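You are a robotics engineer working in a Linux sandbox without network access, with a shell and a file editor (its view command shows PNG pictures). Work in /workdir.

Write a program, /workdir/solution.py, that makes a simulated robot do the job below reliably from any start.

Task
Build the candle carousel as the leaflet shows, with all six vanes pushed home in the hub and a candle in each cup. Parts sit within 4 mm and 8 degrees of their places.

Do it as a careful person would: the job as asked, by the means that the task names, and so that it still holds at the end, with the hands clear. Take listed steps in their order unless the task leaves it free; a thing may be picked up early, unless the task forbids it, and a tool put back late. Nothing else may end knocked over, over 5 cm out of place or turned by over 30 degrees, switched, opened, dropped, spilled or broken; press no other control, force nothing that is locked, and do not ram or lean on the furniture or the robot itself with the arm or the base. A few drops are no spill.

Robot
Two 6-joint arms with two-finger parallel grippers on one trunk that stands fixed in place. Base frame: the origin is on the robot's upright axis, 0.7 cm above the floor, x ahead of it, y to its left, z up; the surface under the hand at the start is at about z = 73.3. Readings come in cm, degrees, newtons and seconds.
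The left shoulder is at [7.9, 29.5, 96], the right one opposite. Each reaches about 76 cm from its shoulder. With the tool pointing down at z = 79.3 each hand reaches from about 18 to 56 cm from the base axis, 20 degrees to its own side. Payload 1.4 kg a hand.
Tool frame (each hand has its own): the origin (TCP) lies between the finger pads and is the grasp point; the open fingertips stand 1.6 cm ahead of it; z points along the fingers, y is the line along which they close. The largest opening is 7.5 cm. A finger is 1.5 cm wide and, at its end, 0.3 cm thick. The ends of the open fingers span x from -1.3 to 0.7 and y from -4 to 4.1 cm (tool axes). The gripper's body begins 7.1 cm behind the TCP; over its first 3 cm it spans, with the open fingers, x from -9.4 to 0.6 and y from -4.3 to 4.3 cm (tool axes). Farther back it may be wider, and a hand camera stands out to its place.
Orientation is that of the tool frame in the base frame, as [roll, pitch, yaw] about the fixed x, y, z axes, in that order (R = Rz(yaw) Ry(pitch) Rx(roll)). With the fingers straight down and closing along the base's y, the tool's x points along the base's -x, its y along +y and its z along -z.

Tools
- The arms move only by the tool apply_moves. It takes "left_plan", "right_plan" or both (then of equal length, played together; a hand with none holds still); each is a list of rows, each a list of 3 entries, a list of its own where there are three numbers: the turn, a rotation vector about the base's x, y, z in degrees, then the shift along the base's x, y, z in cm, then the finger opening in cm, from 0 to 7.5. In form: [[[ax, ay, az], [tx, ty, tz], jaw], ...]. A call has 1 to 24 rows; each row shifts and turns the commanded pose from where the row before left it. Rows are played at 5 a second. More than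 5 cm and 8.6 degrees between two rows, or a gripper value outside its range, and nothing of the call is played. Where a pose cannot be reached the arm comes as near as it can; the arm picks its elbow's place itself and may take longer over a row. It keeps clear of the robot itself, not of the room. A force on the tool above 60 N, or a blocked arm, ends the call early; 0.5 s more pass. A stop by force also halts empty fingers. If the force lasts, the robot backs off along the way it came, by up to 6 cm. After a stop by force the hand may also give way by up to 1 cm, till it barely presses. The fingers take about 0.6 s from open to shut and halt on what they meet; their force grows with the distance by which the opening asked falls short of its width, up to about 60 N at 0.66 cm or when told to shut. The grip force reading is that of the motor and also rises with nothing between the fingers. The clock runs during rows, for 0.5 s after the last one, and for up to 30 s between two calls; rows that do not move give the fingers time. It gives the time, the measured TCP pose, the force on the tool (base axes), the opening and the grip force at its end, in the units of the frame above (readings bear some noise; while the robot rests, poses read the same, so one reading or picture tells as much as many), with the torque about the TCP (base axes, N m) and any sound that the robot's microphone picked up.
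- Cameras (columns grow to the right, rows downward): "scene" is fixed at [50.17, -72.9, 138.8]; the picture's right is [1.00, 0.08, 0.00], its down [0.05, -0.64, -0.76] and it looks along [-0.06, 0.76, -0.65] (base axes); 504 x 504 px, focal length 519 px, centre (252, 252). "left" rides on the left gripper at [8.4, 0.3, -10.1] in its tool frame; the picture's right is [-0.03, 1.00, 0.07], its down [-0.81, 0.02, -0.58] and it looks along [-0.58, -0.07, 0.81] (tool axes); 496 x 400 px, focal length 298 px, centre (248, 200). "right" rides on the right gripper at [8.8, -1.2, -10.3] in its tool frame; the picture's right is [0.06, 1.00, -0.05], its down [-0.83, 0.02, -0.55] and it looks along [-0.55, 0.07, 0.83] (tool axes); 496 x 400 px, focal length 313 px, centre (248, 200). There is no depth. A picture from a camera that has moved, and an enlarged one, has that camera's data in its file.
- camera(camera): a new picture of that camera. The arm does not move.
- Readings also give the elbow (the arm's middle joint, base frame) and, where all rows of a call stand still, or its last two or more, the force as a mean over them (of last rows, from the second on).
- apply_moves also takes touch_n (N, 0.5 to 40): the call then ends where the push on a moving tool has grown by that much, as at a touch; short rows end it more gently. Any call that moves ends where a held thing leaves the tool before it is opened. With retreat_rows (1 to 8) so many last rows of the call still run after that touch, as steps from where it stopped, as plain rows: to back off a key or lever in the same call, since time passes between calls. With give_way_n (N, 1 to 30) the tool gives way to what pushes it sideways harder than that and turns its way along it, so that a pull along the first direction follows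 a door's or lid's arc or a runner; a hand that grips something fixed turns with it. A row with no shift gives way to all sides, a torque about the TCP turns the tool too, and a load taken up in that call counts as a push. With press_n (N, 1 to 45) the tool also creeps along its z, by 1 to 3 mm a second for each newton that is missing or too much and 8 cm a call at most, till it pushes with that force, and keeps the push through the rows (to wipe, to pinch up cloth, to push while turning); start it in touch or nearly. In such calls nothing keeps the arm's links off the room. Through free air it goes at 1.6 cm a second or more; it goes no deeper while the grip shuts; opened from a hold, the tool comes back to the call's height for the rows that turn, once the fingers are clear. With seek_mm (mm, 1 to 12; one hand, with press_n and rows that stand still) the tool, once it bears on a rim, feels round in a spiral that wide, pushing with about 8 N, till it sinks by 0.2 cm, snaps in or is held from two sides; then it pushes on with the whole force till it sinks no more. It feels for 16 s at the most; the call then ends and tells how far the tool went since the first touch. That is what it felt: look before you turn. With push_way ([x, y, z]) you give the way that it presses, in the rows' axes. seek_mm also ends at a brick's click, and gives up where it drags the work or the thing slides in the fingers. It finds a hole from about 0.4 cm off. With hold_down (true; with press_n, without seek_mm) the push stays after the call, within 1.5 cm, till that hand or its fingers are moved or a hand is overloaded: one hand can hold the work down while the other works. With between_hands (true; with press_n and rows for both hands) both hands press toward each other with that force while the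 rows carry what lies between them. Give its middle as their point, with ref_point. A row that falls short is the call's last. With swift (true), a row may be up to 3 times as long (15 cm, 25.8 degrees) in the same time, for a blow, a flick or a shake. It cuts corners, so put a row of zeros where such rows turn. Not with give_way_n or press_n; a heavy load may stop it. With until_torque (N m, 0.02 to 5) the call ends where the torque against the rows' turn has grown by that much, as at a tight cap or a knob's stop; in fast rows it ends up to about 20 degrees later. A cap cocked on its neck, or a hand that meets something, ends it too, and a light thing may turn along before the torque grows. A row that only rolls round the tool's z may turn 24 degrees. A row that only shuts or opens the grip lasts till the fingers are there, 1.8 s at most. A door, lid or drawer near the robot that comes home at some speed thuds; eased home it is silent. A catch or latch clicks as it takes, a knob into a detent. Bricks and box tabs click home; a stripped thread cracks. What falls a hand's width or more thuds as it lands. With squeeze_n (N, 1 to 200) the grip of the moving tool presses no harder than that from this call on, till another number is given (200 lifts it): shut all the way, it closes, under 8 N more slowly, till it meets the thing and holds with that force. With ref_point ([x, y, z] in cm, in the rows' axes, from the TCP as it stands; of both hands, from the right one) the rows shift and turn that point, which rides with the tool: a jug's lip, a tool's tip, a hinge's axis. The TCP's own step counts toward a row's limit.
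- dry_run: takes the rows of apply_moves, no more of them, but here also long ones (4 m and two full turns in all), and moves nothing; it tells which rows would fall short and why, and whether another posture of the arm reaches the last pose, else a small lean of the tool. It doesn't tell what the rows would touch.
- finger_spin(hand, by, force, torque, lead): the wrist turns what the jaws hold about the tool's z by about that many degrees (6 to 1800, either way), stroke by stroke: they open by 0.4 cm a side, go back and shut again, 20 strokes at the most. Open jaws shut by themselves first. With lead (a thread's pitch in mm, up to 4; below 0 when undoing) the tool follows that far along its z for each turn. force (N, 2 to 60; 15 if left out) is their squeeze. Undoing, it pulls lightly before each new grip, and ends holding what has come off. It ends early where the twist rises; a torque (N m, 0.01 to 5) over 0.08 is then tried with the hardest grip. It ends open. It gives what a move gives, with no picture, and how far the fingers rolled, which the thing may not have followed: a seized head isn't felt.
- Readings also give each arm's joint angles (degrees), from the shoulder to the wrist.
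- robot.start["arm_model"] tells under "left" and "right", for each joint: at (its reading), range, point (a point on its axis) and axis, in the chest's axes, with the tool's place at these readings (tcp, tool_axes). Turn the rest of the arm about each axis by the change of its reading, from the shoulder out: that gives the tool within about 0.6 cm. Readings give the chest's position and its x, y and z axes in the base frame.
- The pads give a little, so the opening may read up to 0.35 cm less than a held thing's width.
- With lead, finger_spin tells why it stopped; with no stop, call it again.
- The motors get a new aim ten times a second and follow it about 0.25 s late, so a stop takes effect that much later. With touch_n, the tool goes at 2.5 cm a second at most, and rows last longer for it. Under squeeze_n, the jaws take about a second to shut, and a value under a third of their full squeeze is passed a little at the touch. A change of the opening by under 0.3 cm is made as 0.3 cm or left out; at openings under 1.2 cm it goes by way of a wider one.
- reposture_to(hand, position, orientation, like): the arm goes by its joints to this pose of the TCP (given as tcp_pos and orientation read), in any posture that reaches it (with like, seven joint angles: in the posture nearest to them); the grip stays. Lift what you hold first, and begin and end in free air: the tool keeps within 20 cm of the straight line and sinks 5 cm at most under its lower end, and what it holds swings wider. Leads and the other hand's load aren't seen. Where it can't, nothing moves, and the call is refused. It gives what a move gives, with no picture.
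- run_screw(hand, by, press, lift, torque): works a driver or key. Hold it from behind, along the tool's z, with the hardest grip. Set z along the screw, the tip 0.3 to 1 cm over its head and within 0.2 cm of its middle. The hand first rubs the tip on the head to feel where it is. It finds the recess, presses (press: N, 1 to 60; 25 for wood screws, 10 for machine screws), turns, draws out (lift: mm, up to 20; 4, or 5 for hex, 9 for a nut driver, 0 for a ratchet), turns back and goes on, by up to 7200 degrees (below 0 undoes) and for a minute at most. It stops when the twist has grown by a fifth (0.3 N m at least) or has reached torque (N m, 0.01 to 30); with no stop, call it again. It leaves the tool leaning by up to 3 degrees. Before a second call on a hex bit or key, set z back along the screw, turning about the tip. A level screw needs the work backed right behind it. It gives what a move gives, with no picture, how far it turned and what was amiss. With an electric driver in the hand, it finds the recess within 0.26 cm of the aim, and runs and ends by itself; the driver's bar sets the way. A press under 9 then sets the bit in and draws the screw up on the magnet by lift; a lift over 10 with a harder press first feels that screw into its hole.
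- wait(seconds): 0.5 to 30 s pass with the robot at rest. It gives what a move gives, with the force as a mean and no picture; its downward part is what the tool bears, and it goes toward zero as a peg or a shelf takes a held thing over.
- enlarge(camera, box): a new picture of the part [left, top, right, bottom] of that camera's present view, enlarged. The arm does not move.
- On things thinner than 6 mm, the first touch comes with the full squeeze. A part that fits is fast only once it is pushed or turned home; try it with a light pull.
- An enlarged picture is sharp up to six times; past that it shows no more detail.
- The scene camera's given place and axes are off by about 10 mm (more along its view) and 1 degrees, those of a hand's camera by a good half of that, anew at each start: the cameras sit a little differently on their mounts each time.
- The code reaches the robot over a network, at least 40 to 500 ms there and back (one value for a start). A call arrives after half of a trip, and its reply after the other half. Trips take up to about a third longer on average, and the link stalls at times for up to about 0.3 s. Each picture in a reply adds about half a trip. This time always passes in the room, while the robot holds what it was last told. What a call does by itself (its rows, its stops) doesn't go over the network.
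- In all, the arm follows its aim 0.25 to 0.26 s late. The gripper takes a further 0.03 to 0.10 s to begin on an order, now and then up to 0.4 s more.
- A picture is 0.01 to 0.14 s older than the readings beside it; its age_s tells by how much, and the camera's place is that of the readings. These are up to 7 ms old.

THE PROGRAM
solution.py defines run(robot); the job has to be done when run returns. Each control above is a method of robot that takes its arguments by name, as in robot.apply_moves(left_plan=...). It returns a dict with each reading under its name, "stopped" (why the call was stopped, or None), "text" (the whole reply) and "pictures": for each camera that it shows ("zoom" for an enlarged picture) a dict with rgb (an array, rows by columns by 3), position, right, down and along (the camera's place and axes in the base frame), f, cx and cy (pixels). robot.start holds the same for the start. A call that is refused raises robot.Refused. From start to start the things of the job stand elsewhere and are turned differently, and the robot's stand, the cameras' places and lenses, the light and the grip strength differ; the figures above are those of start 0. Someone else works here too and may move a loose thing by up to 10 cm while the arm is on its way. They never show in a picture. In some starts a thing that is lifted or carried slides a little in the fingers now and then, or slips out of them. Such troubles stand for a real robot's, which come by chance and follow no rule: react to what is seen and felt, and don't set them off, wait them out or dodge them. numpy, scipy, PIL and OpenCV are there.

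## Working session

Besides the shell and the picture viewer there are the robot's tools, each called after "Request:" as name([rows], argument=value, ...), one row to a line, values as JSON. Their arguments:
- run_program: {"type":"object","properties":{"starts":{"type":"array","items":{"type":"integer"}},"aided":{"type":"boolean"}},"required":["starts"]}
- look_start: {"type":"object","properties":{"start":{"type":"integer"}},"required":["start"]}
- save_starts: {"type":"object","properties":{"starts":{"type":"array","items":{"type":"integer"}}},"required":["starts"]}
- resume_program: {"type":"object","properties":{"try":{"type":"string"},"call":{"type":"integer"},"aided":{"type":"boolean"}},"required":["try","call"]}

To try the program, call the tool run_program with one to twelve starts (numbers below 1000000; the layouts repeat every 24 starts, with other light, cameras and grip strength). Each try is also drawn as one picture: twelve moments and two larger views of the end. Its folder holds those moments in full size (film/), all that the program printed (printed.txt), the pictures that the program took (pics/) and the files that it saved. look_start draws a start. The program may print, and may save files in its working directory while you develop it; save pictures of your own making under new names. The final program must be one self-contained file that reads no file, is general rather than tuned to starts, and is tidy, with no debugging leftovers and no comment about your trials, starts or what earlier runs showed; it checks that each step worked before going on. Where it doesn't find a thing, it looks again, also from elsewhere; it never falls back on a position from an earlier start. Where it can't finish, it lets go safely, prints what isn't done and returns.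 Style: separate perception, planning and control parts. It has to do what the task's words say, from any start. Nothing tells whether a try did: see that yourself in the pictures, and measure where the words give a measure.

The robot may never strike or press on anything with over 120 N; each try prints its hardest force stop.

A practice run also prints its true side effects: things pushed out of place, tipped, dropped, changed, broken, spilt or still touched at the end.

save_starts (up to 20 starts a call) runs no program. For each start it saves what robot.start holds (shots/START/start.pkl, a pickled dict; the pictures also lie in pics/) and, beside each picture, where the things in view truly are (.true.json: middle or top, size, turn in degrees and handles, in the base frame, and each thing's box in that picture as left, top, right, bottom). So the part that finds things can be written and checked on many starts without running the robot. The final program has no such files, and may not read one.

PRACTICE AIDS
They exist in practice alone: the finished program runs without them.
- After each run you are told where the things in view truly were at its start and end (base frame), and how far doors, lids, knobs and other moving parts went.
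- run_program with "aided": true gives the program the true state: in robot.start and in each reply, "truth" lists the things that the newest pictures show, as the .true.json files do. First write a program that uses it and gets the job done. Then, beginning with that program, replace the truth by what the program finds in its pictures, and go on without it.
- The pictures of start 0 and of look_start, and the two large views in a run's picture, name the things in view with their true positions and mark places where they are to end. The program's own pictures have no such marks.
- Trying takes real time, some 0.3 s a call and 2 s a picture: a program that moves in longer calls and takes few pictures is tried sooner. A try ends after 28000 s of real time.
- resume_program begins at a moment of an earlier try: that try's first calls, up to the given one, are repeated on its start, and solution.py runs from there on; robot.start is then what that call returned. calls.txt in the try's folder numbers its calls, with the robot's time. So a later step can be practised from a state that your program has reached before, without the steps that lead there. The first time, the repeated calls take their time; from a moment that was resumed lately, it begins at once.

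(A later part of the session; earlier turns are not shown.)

```bash
cd /workdir && cat src/k_job.py
```

```text
PINCH = np.array([-0.2, 0, 0.9])  # about where the fingers bear on what they hold


class Hands:
    """The moves of the two hands, each checked by the cameras."""

    def __init__(self, robot):
        self.world = World(robot.start)
        self.belief = self.world.belief
        self.eyes = Eyes(robot, self.world)
        self.servos = {arm: Servo(robot, self.world, arm) for arm in self.world.arms}
        self.seats = leaflet()

    @property
    def hub_seat(self):
        return next(seat for seat in self.seats if seat.kind == "hub")

    def go(self, arm, q, opening=None, alone=True):
        """Take a free way to a posture; if the arm works alone, the other one makes way."""
        other, servo = self.world.other(arm), self.servos[arm]

        def move():
            postures = Space(self.world, arm, max(opening or 0, arm.opening), other.q).route(q)
            servo.jaw = opening or servo.jaw
            servo.glide(postures)

        if alone:
            self.make_way(arm, q)
        try:
            move()
        except NoWay:
            if not alone:
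                raise
            self.park(other)
            move()

    def park(self, arm):
        if travel(parked(arm) - arm.q) > 3:
            self.go(arm, parked(arm), alone=False)

    def make_way(self, arm, q):
        if crowded(self.world, arm, q):
            self.park(self.world.other(arm))

    def aim_camera(self, arm, *wanted):
        """Bring a hand's camera to a viewpoint, if there is one."""
        q = viewpoint(self.world, arm, *wanted)
        if q is not None and travel(q - arm.q) > 4:
            self.go(arm, q, None if self.world.held_by(arm) else 7.5, alone=False)
        return q is not None

    def watch_carousel(self, arm, height, *sights):
        target = np.r_[self.world.base.pose[:2, 3], height]
        self.aim_camera(arm, target, -35 * arm.outward, 30, 42, *sights)

    def observe(self, arm, part, guides):
        """See from two sides how a part stands to those that it is to meet."""
        things, beside = [*guides, part], self.world.other(arm).camera
        seen = [self.eyes.look(camera, *things, margin=0.7) for camera in (arm.camera, beside)]
        if seen[1][-1] is False and part.parent is arm.tool:
            seen[1][-1] = self.eyes.find_in_hand(arm, part, beside)
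        if not (seen[0][-1] and seen[1][-1]):
            seen.append(self.eyes.look(self.world.overview, *things, margin=0.7, least=0.68))
        for thing, votes in zip(things, zip(*seen)):
            thing.astray = False in votes[:2] and votes.count(False) > votes.count(True)
        if part.astray or all(guide.astray for guide in guides):
            raise Trouble(f"the {part.kind} or its seat is not where it should be")

    def sees(self, arm, part):
        """Whether a hand sees the part that it is to grip; two hands also see each other."""
        other = self.world.other(arm)
        if part.parent is not other.tool:
            return self.eyes.look(arm.camera, part)[0]
        offered = self.eyes.look(other.camera, part, arm.tool, margin=0.5)
        return any(self.eyes.look(arm.camera, other.tool, part) + offered[1:]) and offered[0]

    def jostled(self, part, amount=1.0):
        """Allow for a held part having slid in the fingers."""
        self.belief.loosen(part, amount * np.array((0.2, 0.03, 0.2, 1, 2, 1)), PINCH)

    def nudged(self, amount=1.0, touched=()):
        """Allow for the base having slid on the board, and for touched parts to lean on it."""
        self.belief.loosen(self.world.base, amount * np.array((0.2, 0.2, 0, 0, 0, 1)))
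        for part in touched:
            if part.parent is self.world.base:
                self.belief.loosen(part, amount * np.array((0, 0, 0, 1, 1, 0)))

    def close_on(self, arm, part, grasp, away=None, alone=False):
        """Come at a part from the direction `away`, or else along the fingers, and grip it."""
        servo, place, planned = self.servos[arm], part.pose, part.pose @ grasp.local
        away = -planned[:3, 2] if away is None else away
        all_round_alike = SYMMETRIES[part.kind] is ROUND and grasp.hold.facing is None

        def goal(back=0.0):
            now = spun_like(part.pose, place) if all_round_alike else part.pose
            return shift(*back * away) @ now @ grasp.local

        def check():
            if not self.sees(arm, part):
                part.astray = True
                raise Trouble(f"the {part.kind} is not where it was")
            if alone and (length(gap(planned, goal()) / (1, 1, 1, 12, 12, 12)) > 1.3 or np.isinf(
                    Space(self.world, arm, grasp.opening, None, [part]).strain(goal()[None], 0.05))):
                raise Trouble(f"the {part.kind} has moved")

        self.world.tried.append(planned)
        if alone:
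            self.make_way(arm, arm.joints_for(planned))
        self.go(arm, arm.joints_for(goal(5)), grasp.opening, alone)
        self.belief.loosen(part, (0.3, 0.3, 0.1, 1, 1, 3), apply(part.local, SHAPES[part.kind].middle))
        check()
        before, weights = 2.2 if part.parent.kind == "tool" else 1.5, np.diag([6, 6, 6, 0.3, 0.3, 0.3])
        servo.straight(goal(before))
        check()
        servo.steer(goal(before), grasp.pinch, weights / max(grasp.play, 1.5)
                    @ block_diag(np.eye(3) - 0.7 * np.outer(away, away), np.eye(3)), 5)
        servo.straight(goal())
        servo.steer(goal(), grasp.pinch, weights)
        check()
        servo.steer(goal(), grasp.pinch, weights)
        self.report("grasping", arm.tool, goal())
        if length(gap(arm.tool.pose, goal())[:3]) > 0.7:
            raise Trouble(f"the fingers do not get to the {part.kind}")
        servo.grip(0, squeeze_n=40 if alone else 200)
        arm.grasp = grasp
        if not self.grips(arm):
            raise Trouble(f"the fingers did not close on the {part.kind}")
        self.belief.attach(part, arm.tool)
        self.belief.loosen(part, (0.1, 0.2, 0.1, 3, 2, 3), grasp.pinch)

    @staticmethod
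    def grips(arm):
        return -0.5 < arm.opening - arm.grasp.width < 0.3

    def confirm_held(self, arm, part):
        if not self.grips(arm) or self.eyes.look(arm.camera, part)[0] is False:
            raise Trouble(f"the {part.kind} is not in the hand as it was")

    def back_off(self, arm):
        """Open the fingers a little and draw them back."""
        servo = self.servos[arm]
        if servo.jaw == 0:
            servo.grip(min(max(arm.opening, arm.grasp.width) + 1.6, 7.5))
        for distance in (5, 3, 1.5):
            if arm.room(arm.joints_for(arm.tool.pose @ shift(z=-distance))) > 0:
                with suppress(NoWay):
                    servo.straight(arm.tool.pose @ shift(z=-distance), 1.5)
                    break

    def let_go(self, arm, part, onto):
        self.belief.attach(part, onto)
        self.belief.loosen(part, (0.15, 0.15, 0.2, 1, 1, 2))
        self.back_off(arm)

    def pick_up(self, arm, part, grasp):
        self.close_on(arm, part, grasp, overhead(part.pose @ grasp.local), alone=True)
        lifted = shift(z=3.5) @ arm.tool.pose
        self.servos[arm].straight(lifted)
        if gap(arm.tool.pose, lifted)[2] > 2.5:
            self.let_go(arm, part, self.world.board)
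            raise Trouble(f"the {part.kind} does not come free")
        if not (self.grips(arm) and self.eyes.find_in_hand(arm, part, arm.camera)):
            self.confirm_held(arm, part)

    def put_down(self, arm, part):
        tool = plan_rest(self.world, arm, part)
        self.go(arm, arm.joints_for(shift(z=4) @ tool))
        self.servos[arm].straight(tool)
        self.let_go(arm, part, self.world.board)
        part.astray = True

    def hand_over(self, giver, part, grasps):
        """Pass a part to the other hand, which takes it with one of the given grasps."""
        taker = self.world.other(giver)
        plan = partial(plan_meeting, self.world, giver, part,
                       replace(giver.grasp, local=inverse(part.local)))
        meeting = plan(replace(grasps, play=3.5), 1.0) or plan(grasps, 1.0) or plan(grasps, 0.3)
        if not meeting:
            raise Trouble(f"the hands find no place to pass the {part.kind}")
        self.world.tried.append(giver.tool_at(meeting[0]))
        self.go(giver, meeting[0])
        self.jostled(part, 2)
        self.confirm_held(giver, part)
        self.close_on(taker, part, meeting[1])
        self.back_off(giver)
        self.confirm_held(taker, part)

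    def push(self, arm, tool, point, force, shake=1.5, anchor=None):
        """Bear on a pose with a force; the other hand, if at an `anchor`, bears against it."""
        servo, other = self.servos[arm], self.servos[self.world.other(arm)]
        way, partner = unit(force + 1e-6), None
        amount = min(length(force), servo.strength(point, way))
        if anchor is not None:
            contact = apply(inverse(other.arm.tool.pose) @ arm.tool.pose, point)
            amount = min(amount, other.strength(contact, way))
            partner = other, other.pushing(anchor, contact, -amount * (way + 0.1 * Z), shake / 2)
        servo.play(servo.pushing(tool, point, amount * way, shake), partner, rehearse=amount > 0)

    def enter(self, arm, part, mouth, way, guides, twist):
        """Bring the held part's origin to the pose `mouth()` and a little way through it."""
        servo = self.servos[arm]

        def goal(back):
            return shift(*-back * way) @ mouth() @ inverse(part.local)

        def short():
            return (mouth() - part.pose)[:3, 3] @ way

        turning = 0.2 * np.eye(3) + twist * np.outer(way, way)
        for _ in range(4):
            servo.straight(goal(0.8))
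            servo.steer(goal(0.7), part.local[:3, 3], np.diag([3, 3, 3, 1, 1, 0.5]))
            for back in (0.25, -0.4):
                self.jostled(part, 0.2)
                self.observe(arm, part, guides)
                arcs = servo.jacobian(part.local[:3, 3])[:3].T
                joint = np.abs(unit(arcs[:3]) @ way).argmax()
                across = np.eye(3) - np.outer(arcs[joint], way) / (arcs[joint] @ way)
                servo.steer(goal(0), part.local[:3, 3], block_diag(18 * across, turning))
                step = max(short() - back, 0) / (arcs[joint] @ way)
                servo.glide([arm.q + step * np.eye(6)[joint]], 0.4)
                self.report(f"at {back}", part, mouth())
            if short() > -0.25:
                self.push(arm, goal(-0.4), part.local[:3, 3], 1.5 * way)
                self.jostled(part)
                self.nudged(1, guides)
                self.observe(arm, part, guides)
                self.report("shaken", part, mouth())
            aside = length(np.cross((mouth() - part.pose)[:3, 3], way))
            # A vane's tenon fits so tightly that it goes no farther than its bevel without force.
            most_short, most_aside = (0.15, 0.25) if part.kind == "vane" else (-0.1, 0.1)
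            if short() < -0.25 or (short() < most_short and aside < most_aside):
                return
        raise Trouble(f"the {part.kind} does not go in")

    def start_in(self, arm, part, seat, home):
        """Carry a held part to its seat and start it there, turned about as in the pose `home`."""
        world, way = self.world, seat.direction(self.world)

        def place(back=0.0):
            return shift(*-back * way) @ seat.nearest(world, home)

        def on_shaft():
            return pose(place()[:3, :3], world.points(world.the("turntable"), SHAFT_TOP * Z))

        def on_posts():
            a, b = (world.points(post, POST_TOP * Z) for post in world.of_kind("post"))
            askew = wrap(heading(b - a) - heading(place()[:3, 0]), 180)
            return pose(rot(askew * Z) @ place()[:3, :3], (a + b) / 2)

        mouths = [(lambda: place(world.scale * seat.depth), world.of_kind(seat.host),
                   0.3 * (part.kind == "vane"))]
        if part.kind == "bridge":
            mouths = [(on_shaft, world.of_kind("turntable") + world.of_kind("post"), 0.5),
                      (on_posts, world.of_kind("post"), 2)]
        mouth, guides, _ = mouths[0]
        world.tried.append(home @ inverse(part.local))
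        self.go(arm, arm.joints_for(shift(*-1.5 * way) @ mouth() @ inverse(part.local)),
                alone=part.kind != "vane")
        if part.kind != "vane":
            screens = [each for each in (arm.tool, *world.parts) if each not in (part, *guides)]
            self.watch_carousel(world.other(arm), home[2, 3], (mouth()[:3, 3], part.pose[:3, 3]), screens)
        self.jostled(part, 2)
        self.nudged(0.7, guides)
        self.observe(arm, part, guides)
        try:
            for mouth, guides, twist in mouths:
                self.enter(arm, part, mouth, way, guides, twist)
        except Trouble:
            self.draw_out(arm, part, seat)
            raise
        seat.part = part

    def draw_out(self, arm, part, seat):
        """Draw a part back from a seat that it has not entered; if it sticks, it has after all."""
        world, seat.part = self.world, None
        distance = world.scale * seat.depth + 1.5 - seat.errors(world, part)[0]
        self.servos[arm].straight(shift(*-distance * seat.direction(world)) @ arm.tool.pose)
        seat.part = part if seat.engages(world, part) else None

    def gauge(self, arm, seat):
        """The errors of a started part, as the cameras see them."""
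        seat.confine(self.world)
        self.observe(arm, seat.part, self.world.of_kind(seat.host))
        return seat.errors(self.world, seat.part)

    def press(self, arm, seat, force, anchor):
        """Push a started part toward its home, and return its errors as then seen."""
        world, part = self.world, seat.part
        self.push(arm, seat.nearest(world, part.pose) @ inverse(part.local), part.local[:3, 3],
                  force * seat.direction(world), anchor=anchor)
        self.jostled(part)
        if anchor is None:
            self.nudged(1, world.of_kind(seat.host))
        else:
            self.jostled(world.held_by(world.other(arm)), 0.5)
        self.belief.loosen(arm.tool, force / 40 * np.array([0.3, 0.3, 0.3, 1, 1, 1]))
        errors = self.gauge(arm, seat)
        self.report(f"pushed {force} {errors}", part, seat.nearest(world, part.pose))
        return errors

    def press_home(self, arm, seat, forces, anchor=None):
        """Press with one force after the other, and once more when the part is home. Returns the
        greatest force that was too little."""
        too_little, arrived = 0, False
        try:
            for force in forces:
                short, _, askew = self.press(arm, seat, force, anchor)
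                outside = force > 22 and not seat.engages(self.world, seat.part)
                if outside or askew > 12 or (arrived and short < 0.2):
                    break
                arrived = short < 0.2
                too_little = too_little if arrived else force
        finally:
< truncated lines 315-329 >
...s[holder].follow([holder.joints_for(between(start, end, share) @ inverse(hub.local))
                                        for share in eased(int(abs(angle) / 4) + 2)])
            self.report(f"swung {angle}", hub, end)
            if seat:
                return seat
            self.leave_hub(holder)
        raise Trouble("the hub does not turn round")

    def lean(self):
        """How far the hub stands beside the base's axis."""
        return gap(self.world.base.pose, self.world.the("hub").pose)[:3] * (1, 1, 0)

    def leave_hub(self, holder):
        """Let go of the hub. The shaft has leant to go along with it, and may now sway back."""
        turntable = self.world.the("turntable")
        self.nudged(2, [turntable])
        self.let_go(holder, self.hub_seat.part, turntable)
        self.hub_seat.confine(self.world)
        self.nudged(1.5, [turntable])

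    def report(self, what, part, seat):
        pass


# ----------------------------------------------------------------------------------------
# The job.
# ----------------------------------------------------------------------------------------

class Job(Hands):
    """Builds the carousel seat by seat, and takes stock anew when a step goes wrong."""

    def __init__(self, robot):
        super().__init__(robot)
        self.vane_force = 8
        self.straightenings = 0

    def wake(self):
        """Raise and park the arms, and find how the cameras sit on the hands."""
        for arm, servo in self.servos.items():
            raised, views = np.r_[arm.q[0], parked(arm)[1:]], []
            for q, opening in zip(np.linspace(raised, parked(arm), 3), (2, 4.5, 7.5)):
                servo.jaw = opening
                servo.glide([q])
                views.append((self.eyes.snap(arm.camera), arm.opening))
            self.eyes.locate_camera(arm, views)

    def survey(self):
        """Find all parts, and calibrate each arm by views of them from several sides."""
        world = self.world
        self.eyes.review(world.overview)
        for arm, pan in itertools.product(world.arms, (-30, -5, -55)):
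            if not world.base:
                self.servos[arm].glide([np.r_[pan * arm.outward, parked(arm)[1:]]])
                self.eyes.review(arm.camera)
                self.servos[arm].glide([parked(arm)])
        if not world.base:
            raise Trouble("the base is not to be seen")
        for arm in world.arms:
            for where in ((0, 50, 48), (30, 60, 38), (-30, 60, 38), (0, 65, 28)):
                if self.aim_camera(arm, world.middle(world.base), *where):
                    self.eyes.review(arm.camera, seek=False)
            self.watch_carousel(arm, world.middle(world.base)[2])
        self.search(world.middle(world.base))

    def search(self, near):
        """Look for missing parts, beginning at a point and going on all over the work area."""
        world = self.world
        spots = block((29, 52), (-42, -18, 6, 28, 48), (world.board.pose[2, 3],))
        spots = [np.r_[near[:2], spots[0, 2]], *spots[np.argsort(length(spots - near))]]
        for count, spot in enumerate(spots):
            if count % 4 == 0 and self.eyes.missing():
                self.eyes.review(world.overview)
            if not self.eyes.missing():
                return
            arm = world.arms[int(spot[1] < world.base.pose[1, 3])]
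            self.park(world.other(arm))
            if self.aim_camera(arm, spot, 0, 65, 36):
                self.eyes.review(arm.camera)

    def fetch(self, seat):
        """Get a part for the seat into a hand that can seat it, and return that hand's arm."""
        world = self.world
        for _ in range(4):
            held = [part for part in map(world.held_by, world.arms) if part]
            parts = held or ([seat.part] if seat.part else world.loose())
            parts = [part for part in parts if part.kind == seat.kind]
            plan = plan_fetch(world, parts, seat)
            if not plan:
                self.empty_hands()
                for part in parts:
                    part.astray = True
                raise Trouble(f"there is no way to grasp a {seat.kind}")
            if plan.part is seat.part:
                self.close_on(plan.arm, plan.part, plan.grasp, alone=True)
            elif not held:
                self.pick_up(plan.arm, plan.part, plan.grasp)
            if plan.relay:
                self.hand_over(plan.arm, plan.part, plan.relay)
                return world.other(plan.arm)
            if not plan.staged:
                return plan.arm
            self.put_down(plan.arm, plan.part)
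        raise Trouble(f"no hand can take a {seat.kind} to its seat")

    def fit_from_above(self, seat):
        world = self.world
        arm = self.fetch(seat)
        part = world.held_by(arm)
        if not seat.part:
            self.eyes.find_base(world.overview)
            cost, home = plan_home(world, arm, part, replace(arm.grasp, local=inverse(part.local)), seat)
            if not np.isfinite(cost):
                raise Trouble(f"the {part.kind} can't be seated as it is held")
            self.start_in(arm, part, seat, home)
        self.press_home(arm, seat, (3, 9, 14, 20, 28))
        self.let_go(arm, part, world.the(seat.host))
        self.nudged(0.5, world.of_kind(seat.host))
        self.verify(arm, seat)

    def fit_vane(self, seat):
        world = self.world
        if seat.part:
            arm, seats = world.arms[0], [seat]
            blade = next(HOLDS["vane"][0].grasps("vane", world.scale))
            grasp = replace(blade, local=blade.local[0])
        else:
            arm, seats = self.fetch(seat), [each for each in self.seats if not each.part]
            grasp = replace(arm.grasp, local=inverse(world.held_by(arm).local))
        holder = world.other(arm)
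        self.eyes.find_base(world.overview)
        station = plan_station(world, arm, grasp)[1]
        if not station:
            raise Trouble("the hands can't meet at the hub")
        self.go(arm, arm.joints_for(station.standby))
        seat = self.turn_hub(holder, station, seats)
        if seat.part:
            turned = length(rotvec(inverse(station.standby) @ seat.part.pose @ blade.local))
            self.close_on(arm, seat.part, replace(blade, local=blade.local[turned.argmin()]))
        else:
            self.start_in(arm, world.held_by(arm), seat, world.held_by(arm).pose)
        forces = range(max(self.vane_force - 6, 8), 51, 6)
        too_little = self.press_home(arm, seat, forces, holder.tool.pose)
        if not seat.engages(world, seat.part):
            self.draw_out(arm, seat.part, seat)
            raise Trouble("the vane does not go in")
        self.vane_force = min(too_little, 26)
        self.let_go(arm, seat.part, world.the("hub"))
        self.leave_hub(holder)
        self.verify(arm, seat)

    def verify(self, arm, seat):
        """Check a part that has been let go."""
        self.gauge(arm, seat)
        self.report(f"released {seat.errors(self.world, seat.part)}", seat.part, seat.nearest(self.world, seat.part.pose))
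        seat.presses += 1
        seat.judge(self.world)
        if not seat.done:
            raise Trouble(f"the {seat.kind} is not home")

    def straighten(self):
        """Bring the hub over the base's middle, so that the shaft and the posts stand upright."""
        world, hub = self.world, self.hub_seat.part
        self.straightenings += 1
        arm = self.fetch(self.hub_seat)
        self.watch_carousel(world.other(arm), hub.pose[2, 3] - 10)
        for _ in range(4):
            self.jostled(hub, 0.5)
            self.nudged()
            self.observe(arm, hub, [world.base])
            upright = pose(rot(heading(hub.pose[:3, 0]) * Z), hub.pose[:3, 3] - self.lean())
            self.report("straightening", hub, upright)
            if length(self.lean()) < 0.1:
                break
            self.servos[arm].steer(upright @ inverse(hub.local), hub.local[:3, 3],
                                   np.diag([15, 15, 6, 0.4, 0.4, 0.2]))
        self.leave_hub(arm)

    def empty_hands(self):
        for arm in self.world.arms:
            if self.world.held_by(arm):
                self.put_down(arm, self.world.held_by(arm))

    def next_seat(self):
        """The first seat still to be done; of one kind, those with a started part come first."""
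        waiting = [seat for seat in self.seats if not seat.done]
        return min(waiting, key=lambda seat: (seat.kind != waiting[0].kind, not seat.part), default=None)

    def trace(self, arm, part):
        """See where a part is that has left a hand, be it in a seat."""
        world = self.world
        places = [seat.nearest(world, part.pose) for seat in self.seats if seat.kind == part.kind
                  and not seat.part and length(seat.errors(world, part)[:2]) < 7]
        part.astray = not self.eyes.regain(self.eyes.snap(arm.camera), arm.camera, part,
                                           [part.pose, *places])

    def free_hands(self):
        """Let go of all but a part that is being carried and is surely still held."""
        world = self.world
        for arm in sorted(world.arms, key=lambda arm: world.held_by(arm) in world.of_kind("hub")):
            part = world.held_by(arm)
            seat = next((seat for seat in self.seats if seat.part is part), None)
            if not part:
                if self.servos[arm].jaw == 0 or Space(world, arm, arm.opening, None).clearance(
                        arm.q[None])[0, 0] < 1.5:
                    self.back_off(arm)
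            elif seat is self.hub_seat and seat.done:
                self.leave_hub(arm)
            elif seat:
                self.let_go(arm, part, world.the(seat.host))
                with suppress(Trouble):
                    self.verify(arm, seat)
            elif not self.grips(arm):
                self.let_go(arm, part, world.board)
                self.trace(arm, part)
            else:
                part.astray = not self.eyes.find_in_hand(arm, part, arm.camera)
        for arm in world.arms:
            if world.held_by(arm) and world.held_by(arm).astray:
                self.put_down(arm, world.held_by(arm))

    def take_stock(self, thorough):
        """Find again what has moved or got lost."""
        world = self.world
        self.free_hands()
        near = world.middle(world.base)
        for part in world.loose():
            if part.astray:
                near = world.middle(part)
                world.forget(part)
        self.eyes.find_board()
        if self.eyes.find_base(world.overview) is False or thorough or any(
                part.astray for part in world.parts):
            self.inspect()
        self.search(near)
        due = self.next_seat()
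        for seat in [seat for seat in self.seats if due and seat.kind == due.kind]:
            if seat.part and not seat.done and not seat.engages(world, seat.part):
                self.belief.attach(seat.part, world.board)
                seat.vacate()
            for part in world.loose(seat.kind):
                if not seat.part and seat.engages(world, part):
                    seat.part = part
                    self.belief.attach(part, world.the(seat.host))

    def question(self, seat):
        """Allow for a part having moved in its seat."""
        self.belief.loosen(seat.part, (0.4, 0.4, 0.2, 1.5, 1.5, 1.5))
        seat.confine(self.world)

    def inspect(self):
        """Look the carousel over from both sides, and note which parts aren't home after all."""
        world, seats = self.world, [seat for seat in self.seats if seat.part]
        sightings = {seat: [False] * seat.part.astray for seat in seats}
        self.nudged()
        for seat in seats:
            self.question(seat)
        for arm in world.arms:
            if not world.held_by(arm) and self.aim_camera(arm, world.points(world.base, 10 * Z),
                                                          -25 * arm.outward, 35, 40):
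                self.eyes.find_base(arm.camera)
                corners = [world.points(part, SHAPES[part.kind].corners)
                           for part in (world.base, *(seat.part for seat in seats))]
                view = self.eyes.snap(arm.camera, surroundings(np.vstack(corners), 1.5))
                self.eyes.find_turns(view, arm.camera)
                for seat in seats:
                    sightings[seat].append(self.eyes.match(view, arm.camera, seat.part))
        for part in world.parts:
            part.astray = False
        for seat, seen in sightings.items():
            self.report(f"inspected {seen} {seat.errors(world, seat.part)}", seat.part, seat.part.pose)
            if any(other.kind == seat.lock for other in seats):
                continue
            if not seat.holds(world) or False in seen:
                self.question(seat)
                seen += [self.eyes.look(camera, world.the(seat.host), seat.part)[1]
                         for camera in (*(arm.camera for arm in world.arms), world.overview)]
                self.report(f"reinspected {seen} {seat.errors(world, seat.part)}", seat.part, seat.part.pose)
            seat.judge(world)
            if seen.count(False) > 1 + seen.count(True):
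                world.forget(seat.part)
                seat.vacate()

    def step(self):
        """Do the next thing that is to be done; False if all is done and has been checked."""
        if self.next_seat() is None:
            self.inspect()
        seat = self.next_seat()
        if seat:
            (self.fit_vane if seat.kind == "vane" else self.fit_from_above)(seat)
        elif length(self.lean()) > 0.25 and self.straightenings < 3:
            self.straighten()
        else:
            return False
        self.world.tried.clear()
        return True

    def build(self):
        setbacks = 0
        for _ in range(4 * len(self.seats)):
            try:
                if setbacks:
                    self.take_stock(thorough=setbacks % 3 == 0)
                if not self.step():
                    return
                setbacks = 0
            except Trouble as trouble:
                setbacks += 1
                print(f"Setback: {trouble}.")
                if setbacks > 7:
                    return

    def withdraw(self):
        """Let go of everything and take the hands well clear."""
        for action in (self.free_hands, self.empty_hands,
                       *(partial(self.park, arm) for arm in self.world.arms * 2)):
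            with suppress(Trouble):
                action()


def run(robot):
    job = Job(robot)
    try:
        job.wake()
        job.survey()
    except Trouble as trouble:
        print(f"Setback: {trouble}.")
    if job.world.base:
        job.build()
        job.withdraw()
    undone = [seat.kind for seat in job.seats if not (seat.done and seat.holds(job.world))]
    print("Not in place: " + ", ".join(undone) + "." if undone else "The carousel is built.")
```

```bash
cd /workdir && sed -n 312,335p src/k_job.py; cat src/j_drive.py; tools/sm.sh 033_start18 0
```

```text
                arrived = short < 0.2
                too_little = too_little if arrived else force
        finally:
            drift = pose() if anchor is None else anchor @ inverse(self.world.other(arm).tool.pose)
            self.push(arm, drift @ arm.tool.pose, PINCH, np.zeros(3), 0, anchor)
        return too_little

    def turn_hub(self, holder, station, seats):
        """Take hold of the hub and turn it until one of the seats faces the station."""
        hub = self.world.the("hub")
        for _ in range(7):
            grasp, angle, seat = plan_stroke(self.world, holder, station, seats)
            self.close_on(holder, hub, grasp)
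            self.confirm_held(holder, hub)
            start = hub.pose
            angle += wrap(station.facing - heading(start[:3, 0]) - angle, 60)
            end = pose(rot((heading(start[:3, 0]) + angle) * Z), start[:3, 3] - self.lean())
            self.servos[holder].follow([holder.joints_for(between(start, end, share) @ inverse(hub.local))
                                        for share in eased(int(abs(angle) / 4) + 2)])
            self.report(f"swung {angle}", hub, end)
            if seat:
                return seat
            self.leave_hub(holder)
        raise Trouble("the hub does not turn round")
# ----------------------------------------------------------------------------------------
# Control: the joints are springs with friction, so all commands are worked out per joint.
# ----------------------------------------------------------------------------------------

FRICTION = np.array([0.25, 1.15, 0.85, 0.85, 0.6, 0.55])  # degrees by which a joint trails
FINEST = np.array([0.25, 0.25, 0.25, 0.07, 0.07, 0.15])  # the least step worth trying
FLEX = 0.075  # the share of a joint's lead by which its link bends besides
MOST_LEAD = 24.0  # beyond this, the robot takes the arm for blocked


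def eased(count):
    """Shares of a way, up to the whole, that start and end gently."""
    return (1 - np.cos(np.linspace(0, np.pi, count + 1)[1:])) / 2


class Servo:
    """Commands one arm and keeps track of how far its joints trail the command."""

    def __init__(self, robot, world, arm):
        self.robot, self.world, self.arm = robot, world, arm
        self.sent = arm.kinematics.forward(arm.q)
        self.jaw = 7.5
        self.lead = np.array([-FRICTION, FRICTION])  # going down, going up

    @property
    def slack(self):
        """The lead at which the joints push neither way."""
        return self.lead.mean(0)

    def lead_for(self, direction):
        return self.slack + direction * (self.lead[1] - self.lead[0]) / 2

    def rows(self, commands):
        low, high = self.arm.kinematics.limits.T
        rows = []
        for q in np.clip(commands, low + (0.5, 0.5, 8, 0.5, 0.5, 0.5), high - 0.5):
            step = gap(self.sent, self.arm.kinematics.forward(q))
            step /= max(1, length(step[:3]) / 4.9, length(step[3:]) / 8.5)
            self.sent = nudge(self.sent, step)
            rows.append([step[3:].tolist(), step[:3].tolist(), float(self.jaw)])
        return rows

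    def play(self, commands, partner=None, rehearse=False, **options):
        """Send joint commands; `partner` is the other servo with as many commands of its own."""
        plans = [(self, commands)] + [partner] * bool(partner)
        for first in range(0, len(commands), 24):
            sent = {servo: servo.sent for servo, _ in plans}
            rows = {f"{servo.arm.side}_plan": servo.rows(plan[first:first + 24])
                    for servo, plan in plans}
            try:
                if rehearse and "fall short" in self.robot.dry_run(**rows)["text"]:
                    raise NoWay("it would fall short")
                reply = self.robot.apply_moves(**rows, **options)
            except (NoWay, self.robot.Refused) as reason:
                for servo in sent:
                    servo.sent = sent[servo]
                raise NoWay(f"a move can't be made ({reason})") from reason
            stopped = reply["stopped"] or "out of reach" in reply["text"]
            for arm in self.world.arms:
                arm.flex = arm.flex * (not stopped)
                arm.read(reply)
            if stopped:
                for servo, _ in plans:
                    servo.sent = servo.arm.kinematics.forward(servo.arm.q + servo.slack)
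                raise Trouble(f"the {self.arm.side} arm was stopped on its way")

    def grip(self, opening, **options):
        self.jaw = opening
        self.play([self.arm.q + self.slack] * 4, **options)

    def glide(self, postures, pace=3.0):
        """Move through free air by way of the postures, at most `pace` cm in a row."""
        path = [self.arm.q]
        for q in postures:
            change = q - path[-1]
            count = max(travel(change) / pace, length([change[1:4].sum(), *change[[0, 4, 5]]]) / 6)
            path += list(path[-1] + np.outer(eased(int(1.4 * count) + 1), change))
        self.follow(path[1:])
        for joint in np.flatnonzero(np.abs(change) > 1.2):
            self.lead[int(change[joint] > 0), joint] += 0.3 * np.clip((q - self.arm.q)[joint], -2, 2)

    def follow(self, path):
        """Pass through one posture in each row."""
        trailing, commands = self.arm.q, []
        for q in (*path, path[-1], path[-1]):
            trailing = np.clip(trailing, q - 0.1, q + 0.1)
            commands.append(q + self.lead_for((q - trailing) / 0.1))
        self.play(commands + [path[-1] + self.slack], rehearse=True)

    def straight(self, tool, pace=1.0):
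        """Move the tool to a nearby pose."""
        self.glide([self.arm.joints_for(tool)], pace)

    def jacobian(self, point):
        return self.arm.kinematics.jacobian(self.arm.q + self.arm.linkage.offsets, point)

    def steer(self, goal, point, weights, tries=10):
        """Tap the joints along until the weighted error of a point of the tool is under one."""
        boost = np.ones(6)
        for _ in range(tries):
            error = weights @ gap(self.arm.tool.pose @ shift(*point), goal @ shift(*point))
            if length(error) < 1:
                return True
            slopes, used = weights @ self.jacobian(point), np.ones(6)
            for _ in range(3):
                a = slopes * used
                change = np.linalg.solve(a.T @ a + np.diag((4 * FINEST)**2), a.T @ error)
                used = np.abs(change) > FINEST
            if not used.any() or boost.max() > 1.9:
                return not used.any()
            before, way = self.arm.q, np.sign(change) * used
            tap = before + 1.5 * change * used + self.lead_for(1.15 * boost * way)
            self.play([tap, tap, before + change * used + self.slack])
            share = (self.arm.q - before)[used] / change[used]
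            boost[used] *= 1 + 0.15 * np.clip(1 - share, -1.5, 1)
        return False

    def strength(self, point, way):
        """The greatest force that a point of the tool can exert in a direction."""
        return MOST_LEAD / np.abs(deflection(self.arm, self.arm.q, point, way)).max()

    def pushing(self, tool, point, force, shake, rows=8):
        """Commands that aim at a pose and bear on it with a force, shaking off the friction."""
        load = deflection(self.arm, self.arm.q, point, force)
        self.arm.flex = FLEX * load
        start = self.arm.kinematics.solve(self.sent)
        end = self.arm.joints_for(tool) + self.arm.flex + load + self.slack
        k = np.arange(1, rows + 1)[:, None]
        wobble = np.sin(np.radians(90 * k + np.array([45, 45, 225, 135, 45, 135]))) * 2**0.5
        ramp = np.minimum(k / (0.6 * rows), 1)
        return [*(start + (end - start) * ramp + shake * FRICTION * wobble), end]



70 turntable;70 l:turntable [56 24 83.] t25 y-12;g0.47;3N:0.;9N:0.01;rel [0.02 0.01 0.09];
117 candle;117 l:candle [45 44 76.43] t50 y12;g1.56;3N:0.03;9N:0.02;rel [0. 0.01 1.04];
176 candle;176 l:candle [34 50 75.77] t20 y37;g1.56;3N:0.12;9N:-0.05;rel [0.03 0.01 1.85];
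246 candle;246 l:candle [53 50 75.75] t15 y61;g1.56;3N:-0.07;9N:-0.07;rel [0.03 0.02 2.45];
313 candle;313 l:candle [53 45 76.66] t30 y-12;g1.56;3N:0.23;9N:-0.03;14N:-0.02;rel [0.02 0.01 0.15];
367 post;367 l:post [58 36 81.95] t30 y-0;g1.48;3N:-0.01;9N:-0.;rel [-0.05 0.01 0.09];
426 post;426 l:post [59 42. 80] t30 y0;g1.44;3N:-0.01;9N:-0.01;rel [-0.01 0. 0.13];
489 bridge;489 l:bridge [36 21 74.64] t45 y-100;g2.34;3N:-0.;9N:0.03;rel [0.02 0.15 0.62];
561 hub;561 l:hub [47 20 76.34] t25 y-31;g1.33;622 TROUBLE the hub or its seat is not where it should be ;641 FORGET hub [53.17 7.81 94.95];
646 hub;646 r:hub [40 8 75.36] t38 y-65;667 TROUBLE the hub has moved ;685 FORGET candle [58.1 15.22 79.42];688 FORGET candle [46.75 24.97 79.42];691 FORGET candle [56.2 26.49 79.41];694 FORGET bridge [52.34 20.05 90.12];703 FORGET candle [58.23 -8.87 74.38];712 FORGET bridge [60. 9.05 75.27];714 FORGET candle [50.79 5.41 76.82];715 FORGET candle [63.8 5.18 76.49];716 FORGET candle [64.55 5.51 75.92];717 FORGET candl
739 candle;739 l:candle [60 13 78.4] t41 y19;763 TROUBLE the fingers do not get to the candle ;
789 candle;789 l:candle [60 13 78.08] t50 y-261;g1.56;3N:-0.11;9N:-0.11;rel [0.02 0.02 1.73];
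822 candle;822 l:candle [50 2 77.53] t44 y-11;831 TROUBLE the candle has moved ;
846 candle;846 r:candle [49 4 78.62] t32 y42;g1.6;3N:-0.03;9N:-0.02;rel [-0.01 0.02 0.36];
886 candle;886 r:candle [16 -39 75.31] t32 y-120;889 TEXT dry right hand would fall short: row 6, 7 (row 6: the arm would meet the robot's body; short by 1.4 cm and 4.0 degrees; no clear posture reaches the last pose from here);894 TEXT dry right hand would fall short: row 7, 8, 9 (row 7: the arm would meet the robot's body; short by 1.3 cm and 4.0 degrees; no clear posture reaches the last pose from here);894 TROUBL
896 candle;896 r:candle [16 -39 75.31] t43 y36;897 TEXT dry right hand would fall short: row 18, 19, 20, 21, 22, 23, 24 (row 18: the arm would meet the robot's body; short by 0.6 cm and 4.0 degrees; another posture of the arm reaches the last pose);898 TEXT dry right hand would fall short: row 18, 19, 20, 21, 22, 23, 24 (row 18: the arm would meet the robot's body; short by 0.6 cm and 4.0 degrees; another posture of 
900 candle;900 r:candle [16 -39 75.31] t32 y-120;901 TEXT dry right hand would fall short: row 7, 8, 9 (row 7: the arm would meet the robot's body; short by 1.3 cm and 4.0 degrees; no clear posture reaches the last pose from here);902 TEXT dry right hand would fall short: row 7, 8, 9 (row 7: the arm would meet the robot's body; short by 1.3 cm and 4.0 degrees; no clear posture reaches the last pose from here);902 TRO
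916 candle;916 r:candle [16 -39 75.32] t43 y36;919 TEXT dry right hand would fall short: row 9, 10, 11, 12, 13 (row 9: the arm would meet the robot's body; short by 0.9 cm and 1.0 degrees; no clear posture reaches the last pose from here);924 TEXT dry right hand would fall short: row 10, 11, 12, 13, 14 (row 10: the arm would meet the robot's body; short by 0.9 cm and 1.0 degrees; no clear posture reaches the last pos
926 candle;926 r:candle [16 -39 75.32] t14 y-36;927 TEXT dry right hand would fall short: row 16, 17, 18, 19 (row 16: the arm would meet the robot's body; short by 0.4 cm and 3.0 degrees; no clear posture reaches the last pose from here);928 TEXT dry right hand would fall short: row 16, 17, 18, 19 (row 16: the arm would meet the robot's body; short by 0.4 cm and 3.0 degrees; no clear posture reaches the last pose fro
930 candle;930 r:candle [16 -39 75.32] t22 y-84;931 TEXT dry right hand would fall short: row 22, 23, 24 (row 22: the arm would meet the robot's body; short by 0.7 cm and 5.0 degrees; no clear posture reaches the last pose from here);932 TEXT dry right hand would fall short: row 22, 23, 24 (row 22: the arm would meet the robot's body; short by 0.7 cm and 5.0 degrees; no clear posture reaches the last pose from here);
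946 candle;946 r:candle [16 -39 75.33] t18 y12;947 TEXT dry right hand would fall short: row 22, 23 (row 22: the arm would meet the robot's body; short by 0.5 cm and 1.0 degrees; no clear posture reaches the last pose from here);952 TEXT dry right hand would fall short: row 22, 23 (row 22: the arm would meet the robot's body; short by 0.5 cm and 1.0 degrees; no clear posture reaches the last pose from here);952 TROUB
954 candle;954 r:candle [16 -39 75.33] t32 y-120;957 TEXT dry right hand would fall short: row 9, 10, 11, 12 (row 9: the arm would meet the robot's body; short by 0.8 cm and 3.0 degrees; no clear posture reaches the last pose from here);958 TEXT dry right hand would fall short: row 9, 10, 11 (row 9: the arm would meet the robot's body; short by 0.7 cm and 3.0 degrees; no clear posture reaches the last pose from here)
```

```bash
cd /workdir && cat src/i_plan.py; cat src/c_kit.py
```

```text
# ----------------------------------------------------------------------------------------
# Planning: clearances, routes, viewpoints and grasps.
# ----------------------------------------------------------------------------------------

TRUNK_RADIUS = 6.0


class Trouble(Exception):
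    """A step did not work out."""


class NoWay(Trouble):
    """A move was not made, as something is in its way."""


class Space:
    """What one arm, with whatever it holds, has to keep clear of.

    `beside` is the other arm's posture, or None if that arm will make way."""

    def __init__(self, world, arm, opening, beside, without=()):
        self.world, self.arm, self.opening = world, arm, opening
        held, other = world.held_by(arm), world.other(arm)
        clouds = [world.points(part, SHAPES[part.kind].cloud) for part in world.parts
                  if part is not held and part not in without]
        self.guard = None if beside is None else other.guard(beside)
        if beside is not None:
            centres, radii = other.balls(beside, other.opening)
            clouds += [centres + np.outer(radii, way) for way in unit(block(*[(-1, 0, 1)] * 3))]
        self.tree = cKDTree(np.vstack(clouds))
        self.load = np.zeros((0, 3))
        if held and held not in without:
            self.load = apply(held.local, world.scale * thinned(SHAPES[held.kind].cloud, 0.8))

    def clearance(self, q):
        """Three gaps for each posture: to things, to the table's level and to the other arm."""
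        world = self.world
        centres, radii = self.arm.balls(q, self.opening)
        centres = np.concatenate([centres, apply(self.arm.tool_at(q), self.load)], -2)
        radii = np.r_[radii, np.zeros(len(self.load))]
        on_board = apply(inverse(world.board.pose), centres)
        gaps = world.scale * SHAPES["board"].distance(on_board / world.scale) + 0.45 * (radii < 1)
        gaps = np.minimum(gaps, length(centres[..., :2]) - TRUNK_RADIUS)
        for which, reach in ((radii < 1.5, 3.5), (radii >= 1.5, 8)):
            gaps[:, which] = np.minimum(gaps[:, which],
                                        self.tree.query(centres[:, which], 1, 0.03, 2, reach)[0])
        things = ((gaps - radii) * np.where(radii < 1.5, 1, 0.7)).min(1)
        apart = spacing(*self.arm.guard(q), *self.guard) if self.guard else np.full(len(q), 9.0)
        return np.minimum(np.c_[things, (on_board[..., 2] - radii).min(1) / 3.5, apart / 2], 2.3)

    def strain(self, tools, least=0.5):
        """A cost for each tool pose: infinite where it is out of reach or touches something."""
        q = self.arm.joints_for(tools)
        cost, gaps = self.arm.awkwardness(q), np.zeros((len(q), 3))
        lowest = apply(tools, [(-9, 0, -7), self.arm.camera.local[:3, 3]])[..., 2].min(1)
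        hopeful = np.isfinite(cost) & (lowest > self.world.board.pose[2, 3])
        if hopeful.any():
            gaps[hopeful] = self.clearance(q[hopeful])
        gaps = np.minimum(gaps[:, 0], gaps[:, 2] + 0.3)
        return np.where(gaps > least, cost + 4 * np.maximum(1.3 - gaps, 0)**2
                        + 20 * np.maximum(0.5 - gaps, 0), np.inf)

    def _waypoints(self, start, goal):
        kinematics, nodes = self.arm.kinematics, [start, goal]
        for share, up, back in itertools.product((0, 1, 0.3, 0.7), (0, 3, 7, 12, 19, 27, 36),
                                                 (0, 4, 10, 18, 28)):
            q = start + share * (goal - start)
            nodes.append(kinematics.solve(shift(*up * Z - back * level(q[0])) @ kinematics.forward(q)))
        low, high = kinematics.limits.T
        return np.vstack([nodes[:2], np.clip(nodes[2:], low + (4, 4, 20, 4, 4, 4), high - 4)])

    def route(self, goal, margin=2.0):
        """Postures that lead from the present one to the goal, away from all things."""
        if self.arm.room(goal) < 0:
            raise Trouble(f"the {self.arm.side} arm does not reach")
        nodes = self._waypoints(self.arm.q, goal)
        ends = self.clearance(nodes[:2])

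        def passable(q):
            ramp = ends - 0.15 * abs(ends) - 0.25 + 0.1 * travel(q[:, None] - nodes[:2])[..., None]
            return np.all(self.clearance(q) > np.minimum(ramp.min(1), margin), 1)

        usable = passable(nodes) | (np.arange(len(nodes)) < 2)
        cost = (travel(nodes[:, None] - nodes) + 2) * np.outer(usable, usable)
        checked = set()
        for _ in range(600):
            before = dijkstra(cost, indices=1, return_predecessors=True)[1]
            if before[0] < 0:
                break
            way = [0]
            while way[-1] != 1:
                way.append(before[way[-1]])
            for a, b in set(zip(way, way[1:])) - checked:
                checked.add((a, b))
                if not all(passable(np.linspace(nodes[a], nodes[b], int(cost[a, b] / step) + 3)[1:-1])
                           .all() for step in (6, 1)):
                    cost[[a, b]] *= 1.03
                    cost[:, [a, b]] *= 1.03
                    cost[a, b] = cost[b, a] = 0
            if cost[way[:-1], way[1:]].all():
                return nodes[way[1:]]
        if margin > 0.25:
            return self.route(goal, margin / 2.2)
        raise NoWay(f"the {self.arm.side} arm finds no free way")


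def travel(change):
    """Roughly how far the hand moves when the joints change by so much."""
    change = np.asarray(change)
    return length(np.concatenate([change[..., [0, 4, 5]] * (0.8, 0.35, 0.2),
                                  np.cumsum(change[..., 1:4], -1) * 0.45], -1))


def viewpoint(world, arm, target, aside, elevation, distance, spots=(), screens=()):
    """A free posture from which the hand's camera sees the target about as asked, if possible
    with none of the screens before any of the spots; or None."""
    changes = block((0, -15, 15, -35, 35), (0, -10, 10, -22, 22), (0, -5, 5, 11, 18))
    tools, eye = [], arm.camera.local[:3, 3]
    for yaw, down, far in changes + (arm.bearing(target) + aside, elevation, distance):
        sight = pointing(target, yaw, 90 - down)[:3, 2]
        tools.append(pointing(target - far * sight, yaw, 66 - down) @ shift(*-eye))
    tools, space = np.array(tools), Space(world, arm, 7.5, world.other(arm).q)
    q = arm.joints_for(tools)
    cost = space.strain(tools, 2.0) + length(changes / (15, 10, 5))
    cost += np.maximum(8 - spacing(*arm.guard(q), *space.guard), 0) / 2
    for spot in spots:
        cost += 2 * np.any([world.screens(frame, spot, apply(tools, eye)) for frame in screens], 0)
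    return q[cost.argmin()] if np.isfinite(cost.min()) else None


def parked(arm):
    return arm.kinematics.solve(pointing((26, 55 * arm.outward, 106), 50 * arm.outward, 25))


def crowded(world, arm, q):
    """Whether the other arm stands in the way of any of some postures."""
    other = world.other(arm)
    return (np.any(spacing(*arm.guard(q), *other.guard(other.q)) < 4)
            or np.any(spacing(*arm.balls(q, 7.5), *other.balls(other.q, other.opening)) < 3))


# The kit at unit size. Every part's z is up as it is built in; a vane's x runs from its tenon.
PLATE_TOP, PIN_TOP, CUP_TOP, CUP_FLOOR = 1.72, 3.3, 3.07, 1.97
CUPS = block((-5.01, 5.01), (-5.98, 5.98), (0,))
POST_SPACING = 6.935
POST_SHOULDERS, POST_TOP = (1.26, 14.75), 16.05
TURNTABLE_REST, SHAFT_TOP = 2.04, 18.66
BRIDGE_THICKNESS = 1.15
HUB_FLAT, HUB_THICKNESS, HUB_BORE = 2.5, 2.26, 2.11
TENON = 1.225
BOARD_THICKNESS = 0.85


def board_shape():
    """The board with its post holder and vane rests, the table, and room for the leaflet."""
    shape = Shape(1.5).faceted(block((-40.44, 40.44), (-17.8, 12.05), (-BOARD_THICKNESS, 0)), PLAIN)
    shape.step = 0.6
    shape.faceted(block((-36.59, -27.92), (5.26, 8.34), (0, 1.55)), BROWN, creases=False)
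    for at in block((17.13, 31.1), (-11.49, -2.83, 5.82), (0,)):
        shape.faceted(at + block((-2.8, 2.8), (-0.41, 0.41), (0, 1.37)), BROWN, creases=False)
    table = block((-150, 150), (-150, 150), (-20, -BOARD_THICKNESS))
    leaflet = np.vstack([block((-31, 24), (18, 45), (4,)), block((-31, 24), (28,), (26,))])
    return shape.solid(table).solid(leaflet)


def base_shape():
    shape = Shape(1.0).turned([(9.61, 0), (9.61, 1.5), (9.4, PLATE_TOP)], BROWN)
    shape.step = 0.3
    shape.turned([(0.29, PLATE_TOP), (0.29, 3.15), (0.15, PIN_TOP)], PLAIN)
    for cup in CUPS:
        shape.turned([(1.74, 1.92), (1.74, 1.97), (1.138, 1.97), (1.138, CUP_TOP)], BRASS, cup, [3])
        shape.hole(cup + (CUP_TOP - 0.08) * Z, 0.882)
    for x in (-POST_SPACING, POST_SPACING):
        shape.hole((x, 0, PLATE_TOP - 0.07), 0.44)
    return shape


def turntable_shape():
    shape = Shape(0.3).turned([(4.445, 0), (4.445, 1.51)], WHITE, creases=[1])
    shape.turned([(0.72, 1.51), (0.72, 10.4), (0.28, 10.79)], WOOD)
    shape.turned([(0.282, 10.79), (0.282, 18.5), (0.14, SHAFT_TOP)], BRASS)
    for angle in (90, 210, 330):
        shape.turned([(1.095, 2.18), (0.03, 6.44)], GREEN, 2.987 * level(angle))
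    return shape


def candle_shape():
    return Shape(0.15).turned([(0.77, 0), (0.87, 0.1), (0.87, 4.79), (0.42, 5.25)], WAX)


def post_shape():
    low, high = POST_SHOULDERS
    shape = Shape(0.25).turned(
        [(0.82, low), (0.82, 2.41), (0.605, 2.78), (0.79, 3.25), (0.615, 3.61), (0.806, 7.93),
         (0.65, 12.41), (0.81, 12.95), (0.64, 13.4), (0.82, 13.9), (0.82, high)], RED)
    shape.step = 0.15
    shape.turned([(0.32, 0), (0.44, 0.12), (0.44, low)], WOOD)
    return shape.turned([(0.44, high), (0.44, POST_TOP - 0.12), (0.32, POST_TOP)], WOOD)


def bridge_shape():
    shape = Shape().faceted(block((-8.28, 8.28), (-1.245, 1.245), (0, BRIDGE_THICKNESS)), GREEN)
    for x in (-POST_SPACING, POST_SPACING):
        shape.hole((x, 0, BRIDGE_THICKNESS - 0.08), 0.453)
    return shape.hole((0, 0, BRIDGE_THICKNESS - 0.13), 0.341)


def hub_shape():
    ring = level(np.arange(30, 360, 60)) * HUB_FLAT / np.cos(np.pi / 6)
    shape = Shape(0.15).faceted(np.vstack([ring, ring + HUB_THICKNESS * Z]), RED)
    shape.turned([(0.683, HUB_THICKNESS), (0.683, 3.43), (0.783, 3.83), (0.24, 4.66)], WOOD)
    socket = block((HUB_FLAT - 0.08,), (-0.427, 0.427), (-0.295, 0.295))[[0, 1, 3, 2, 0]]
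    for angle in range(0, 360, 60):
        shape.mark((socket + HUB_THICKNESS / 2 * Z) @ rot(angle * Z).T, level(angle))
    return shape


def vane_shape():
    shape = Shape(0.2).faceted(np.vstack([block((0,), (-0.32, 0.32), (-0.2, 0.2)), block(
        (0.12, TENON), (-0.42, 0.42), (-0.295, 0.295))]), WOOD)
    shape.faceted(block((TENON, 7.51), (-0.53, 0.53), (-0.46, 0.46)), WOOD)
    blade = np.vstack([block((x,), (-w, w), (-0.06, 0.06))
                       for x, w in ((4.08, 1.08), (10.275, 2.135), (11.24, 1.165))])
    return shape.faceted(blade @ rot(27 * X).T, WOOD, creases=False)


SHAPES = {"board": board_shape(), "base": base_shape(), "turntable": turntable_shape(),
          "candle": candle_shape(), "post": post_shape(), "bridge": bridge_shape(),
          "hub": hub_shape(), "vane": vane_shape()}


# A finger in the tool's frame: for each z, the x of its back edge and the y of its two faces.
FINGER = np.array([(-6.1, -7.7, 0.36, 2.38), (-5.0, -6.63, 0.31, 2.35), (-1.0, -3.06, 0.12, 0.74),
                   (1.55, -0.58, 0.0, 0.31), (1.68, -0.4, 0.0, 0.25)])
FINGER_FRONT = 0.61


def finger_edges(opening, side):
    """A finger's inner back, inner front and outer front edges, from the root to the tip."""
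    z, back, inner, outer = FINGER.T
    front = np.full(len(z), FINGER_FRONT)
    return [np.c_[x, side * (y + opening / 2), z]
            for x, y in ((back, inner), (0.49 - 0.025 * z, inner), (front, outer))]


@lru_cache(64)
def hand_shape(opening):
    shape = Shape(0.2).solid(block((-9.4, 0.9), (-6, 6), (-17, -5.9)))
    for side in (1, -1):
        back, front, outer = finger_edges(opening, side)
        for rows in (slice(0, 3), slice(2, 5)):
            shape.solid(np.vstack([back[rows], front[rows], outer[rows]]))
        shape.mark(back, -side * Y, side * Y - X, paint=GREY)
        shape.mark(outer, X, side * Y - X, paint=GREY).mark(front[1:3], X, -side * Y)
        shape.mark(np.array([back[-1], front[-1], outer[-1]]), X, Z, paint=GREY)
    return shape


@lru_cache(64)
def hand_balls(opening):
    """Balls (centre and radius) that stand for the gripper when clearances are checked."""
    balls = []
    for side, z in itertools.product((1, -1), (1.6, 1.1, 0.5, -0.2, -1, -2, -3, -4, -5)):
        back, inner, outer = (np.interp(z, FINGER[:, 0], column) for column in FINGER.T[1:])
        radius = (outer - inner) / 2
        count = int((FINGER_FRONT - back) / (0.4 + radius)) + 2
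        balls += [(x, side * (opening / 2 + inner + radius), z, radius)
                  for x in np.linspace(back + radius, FINGER_FRONT - radius, count)]
    balls += [(*at, 1.7) for at in block((-8, -5.6, -3.2, -0.8), (-3.3, -1.1, 1.1, 3.3), (-7.9,))]
    balls += [(-4.4, 0, z, 3.8) for z in (-11, -14, -17)]
    return np.array(balls)
```

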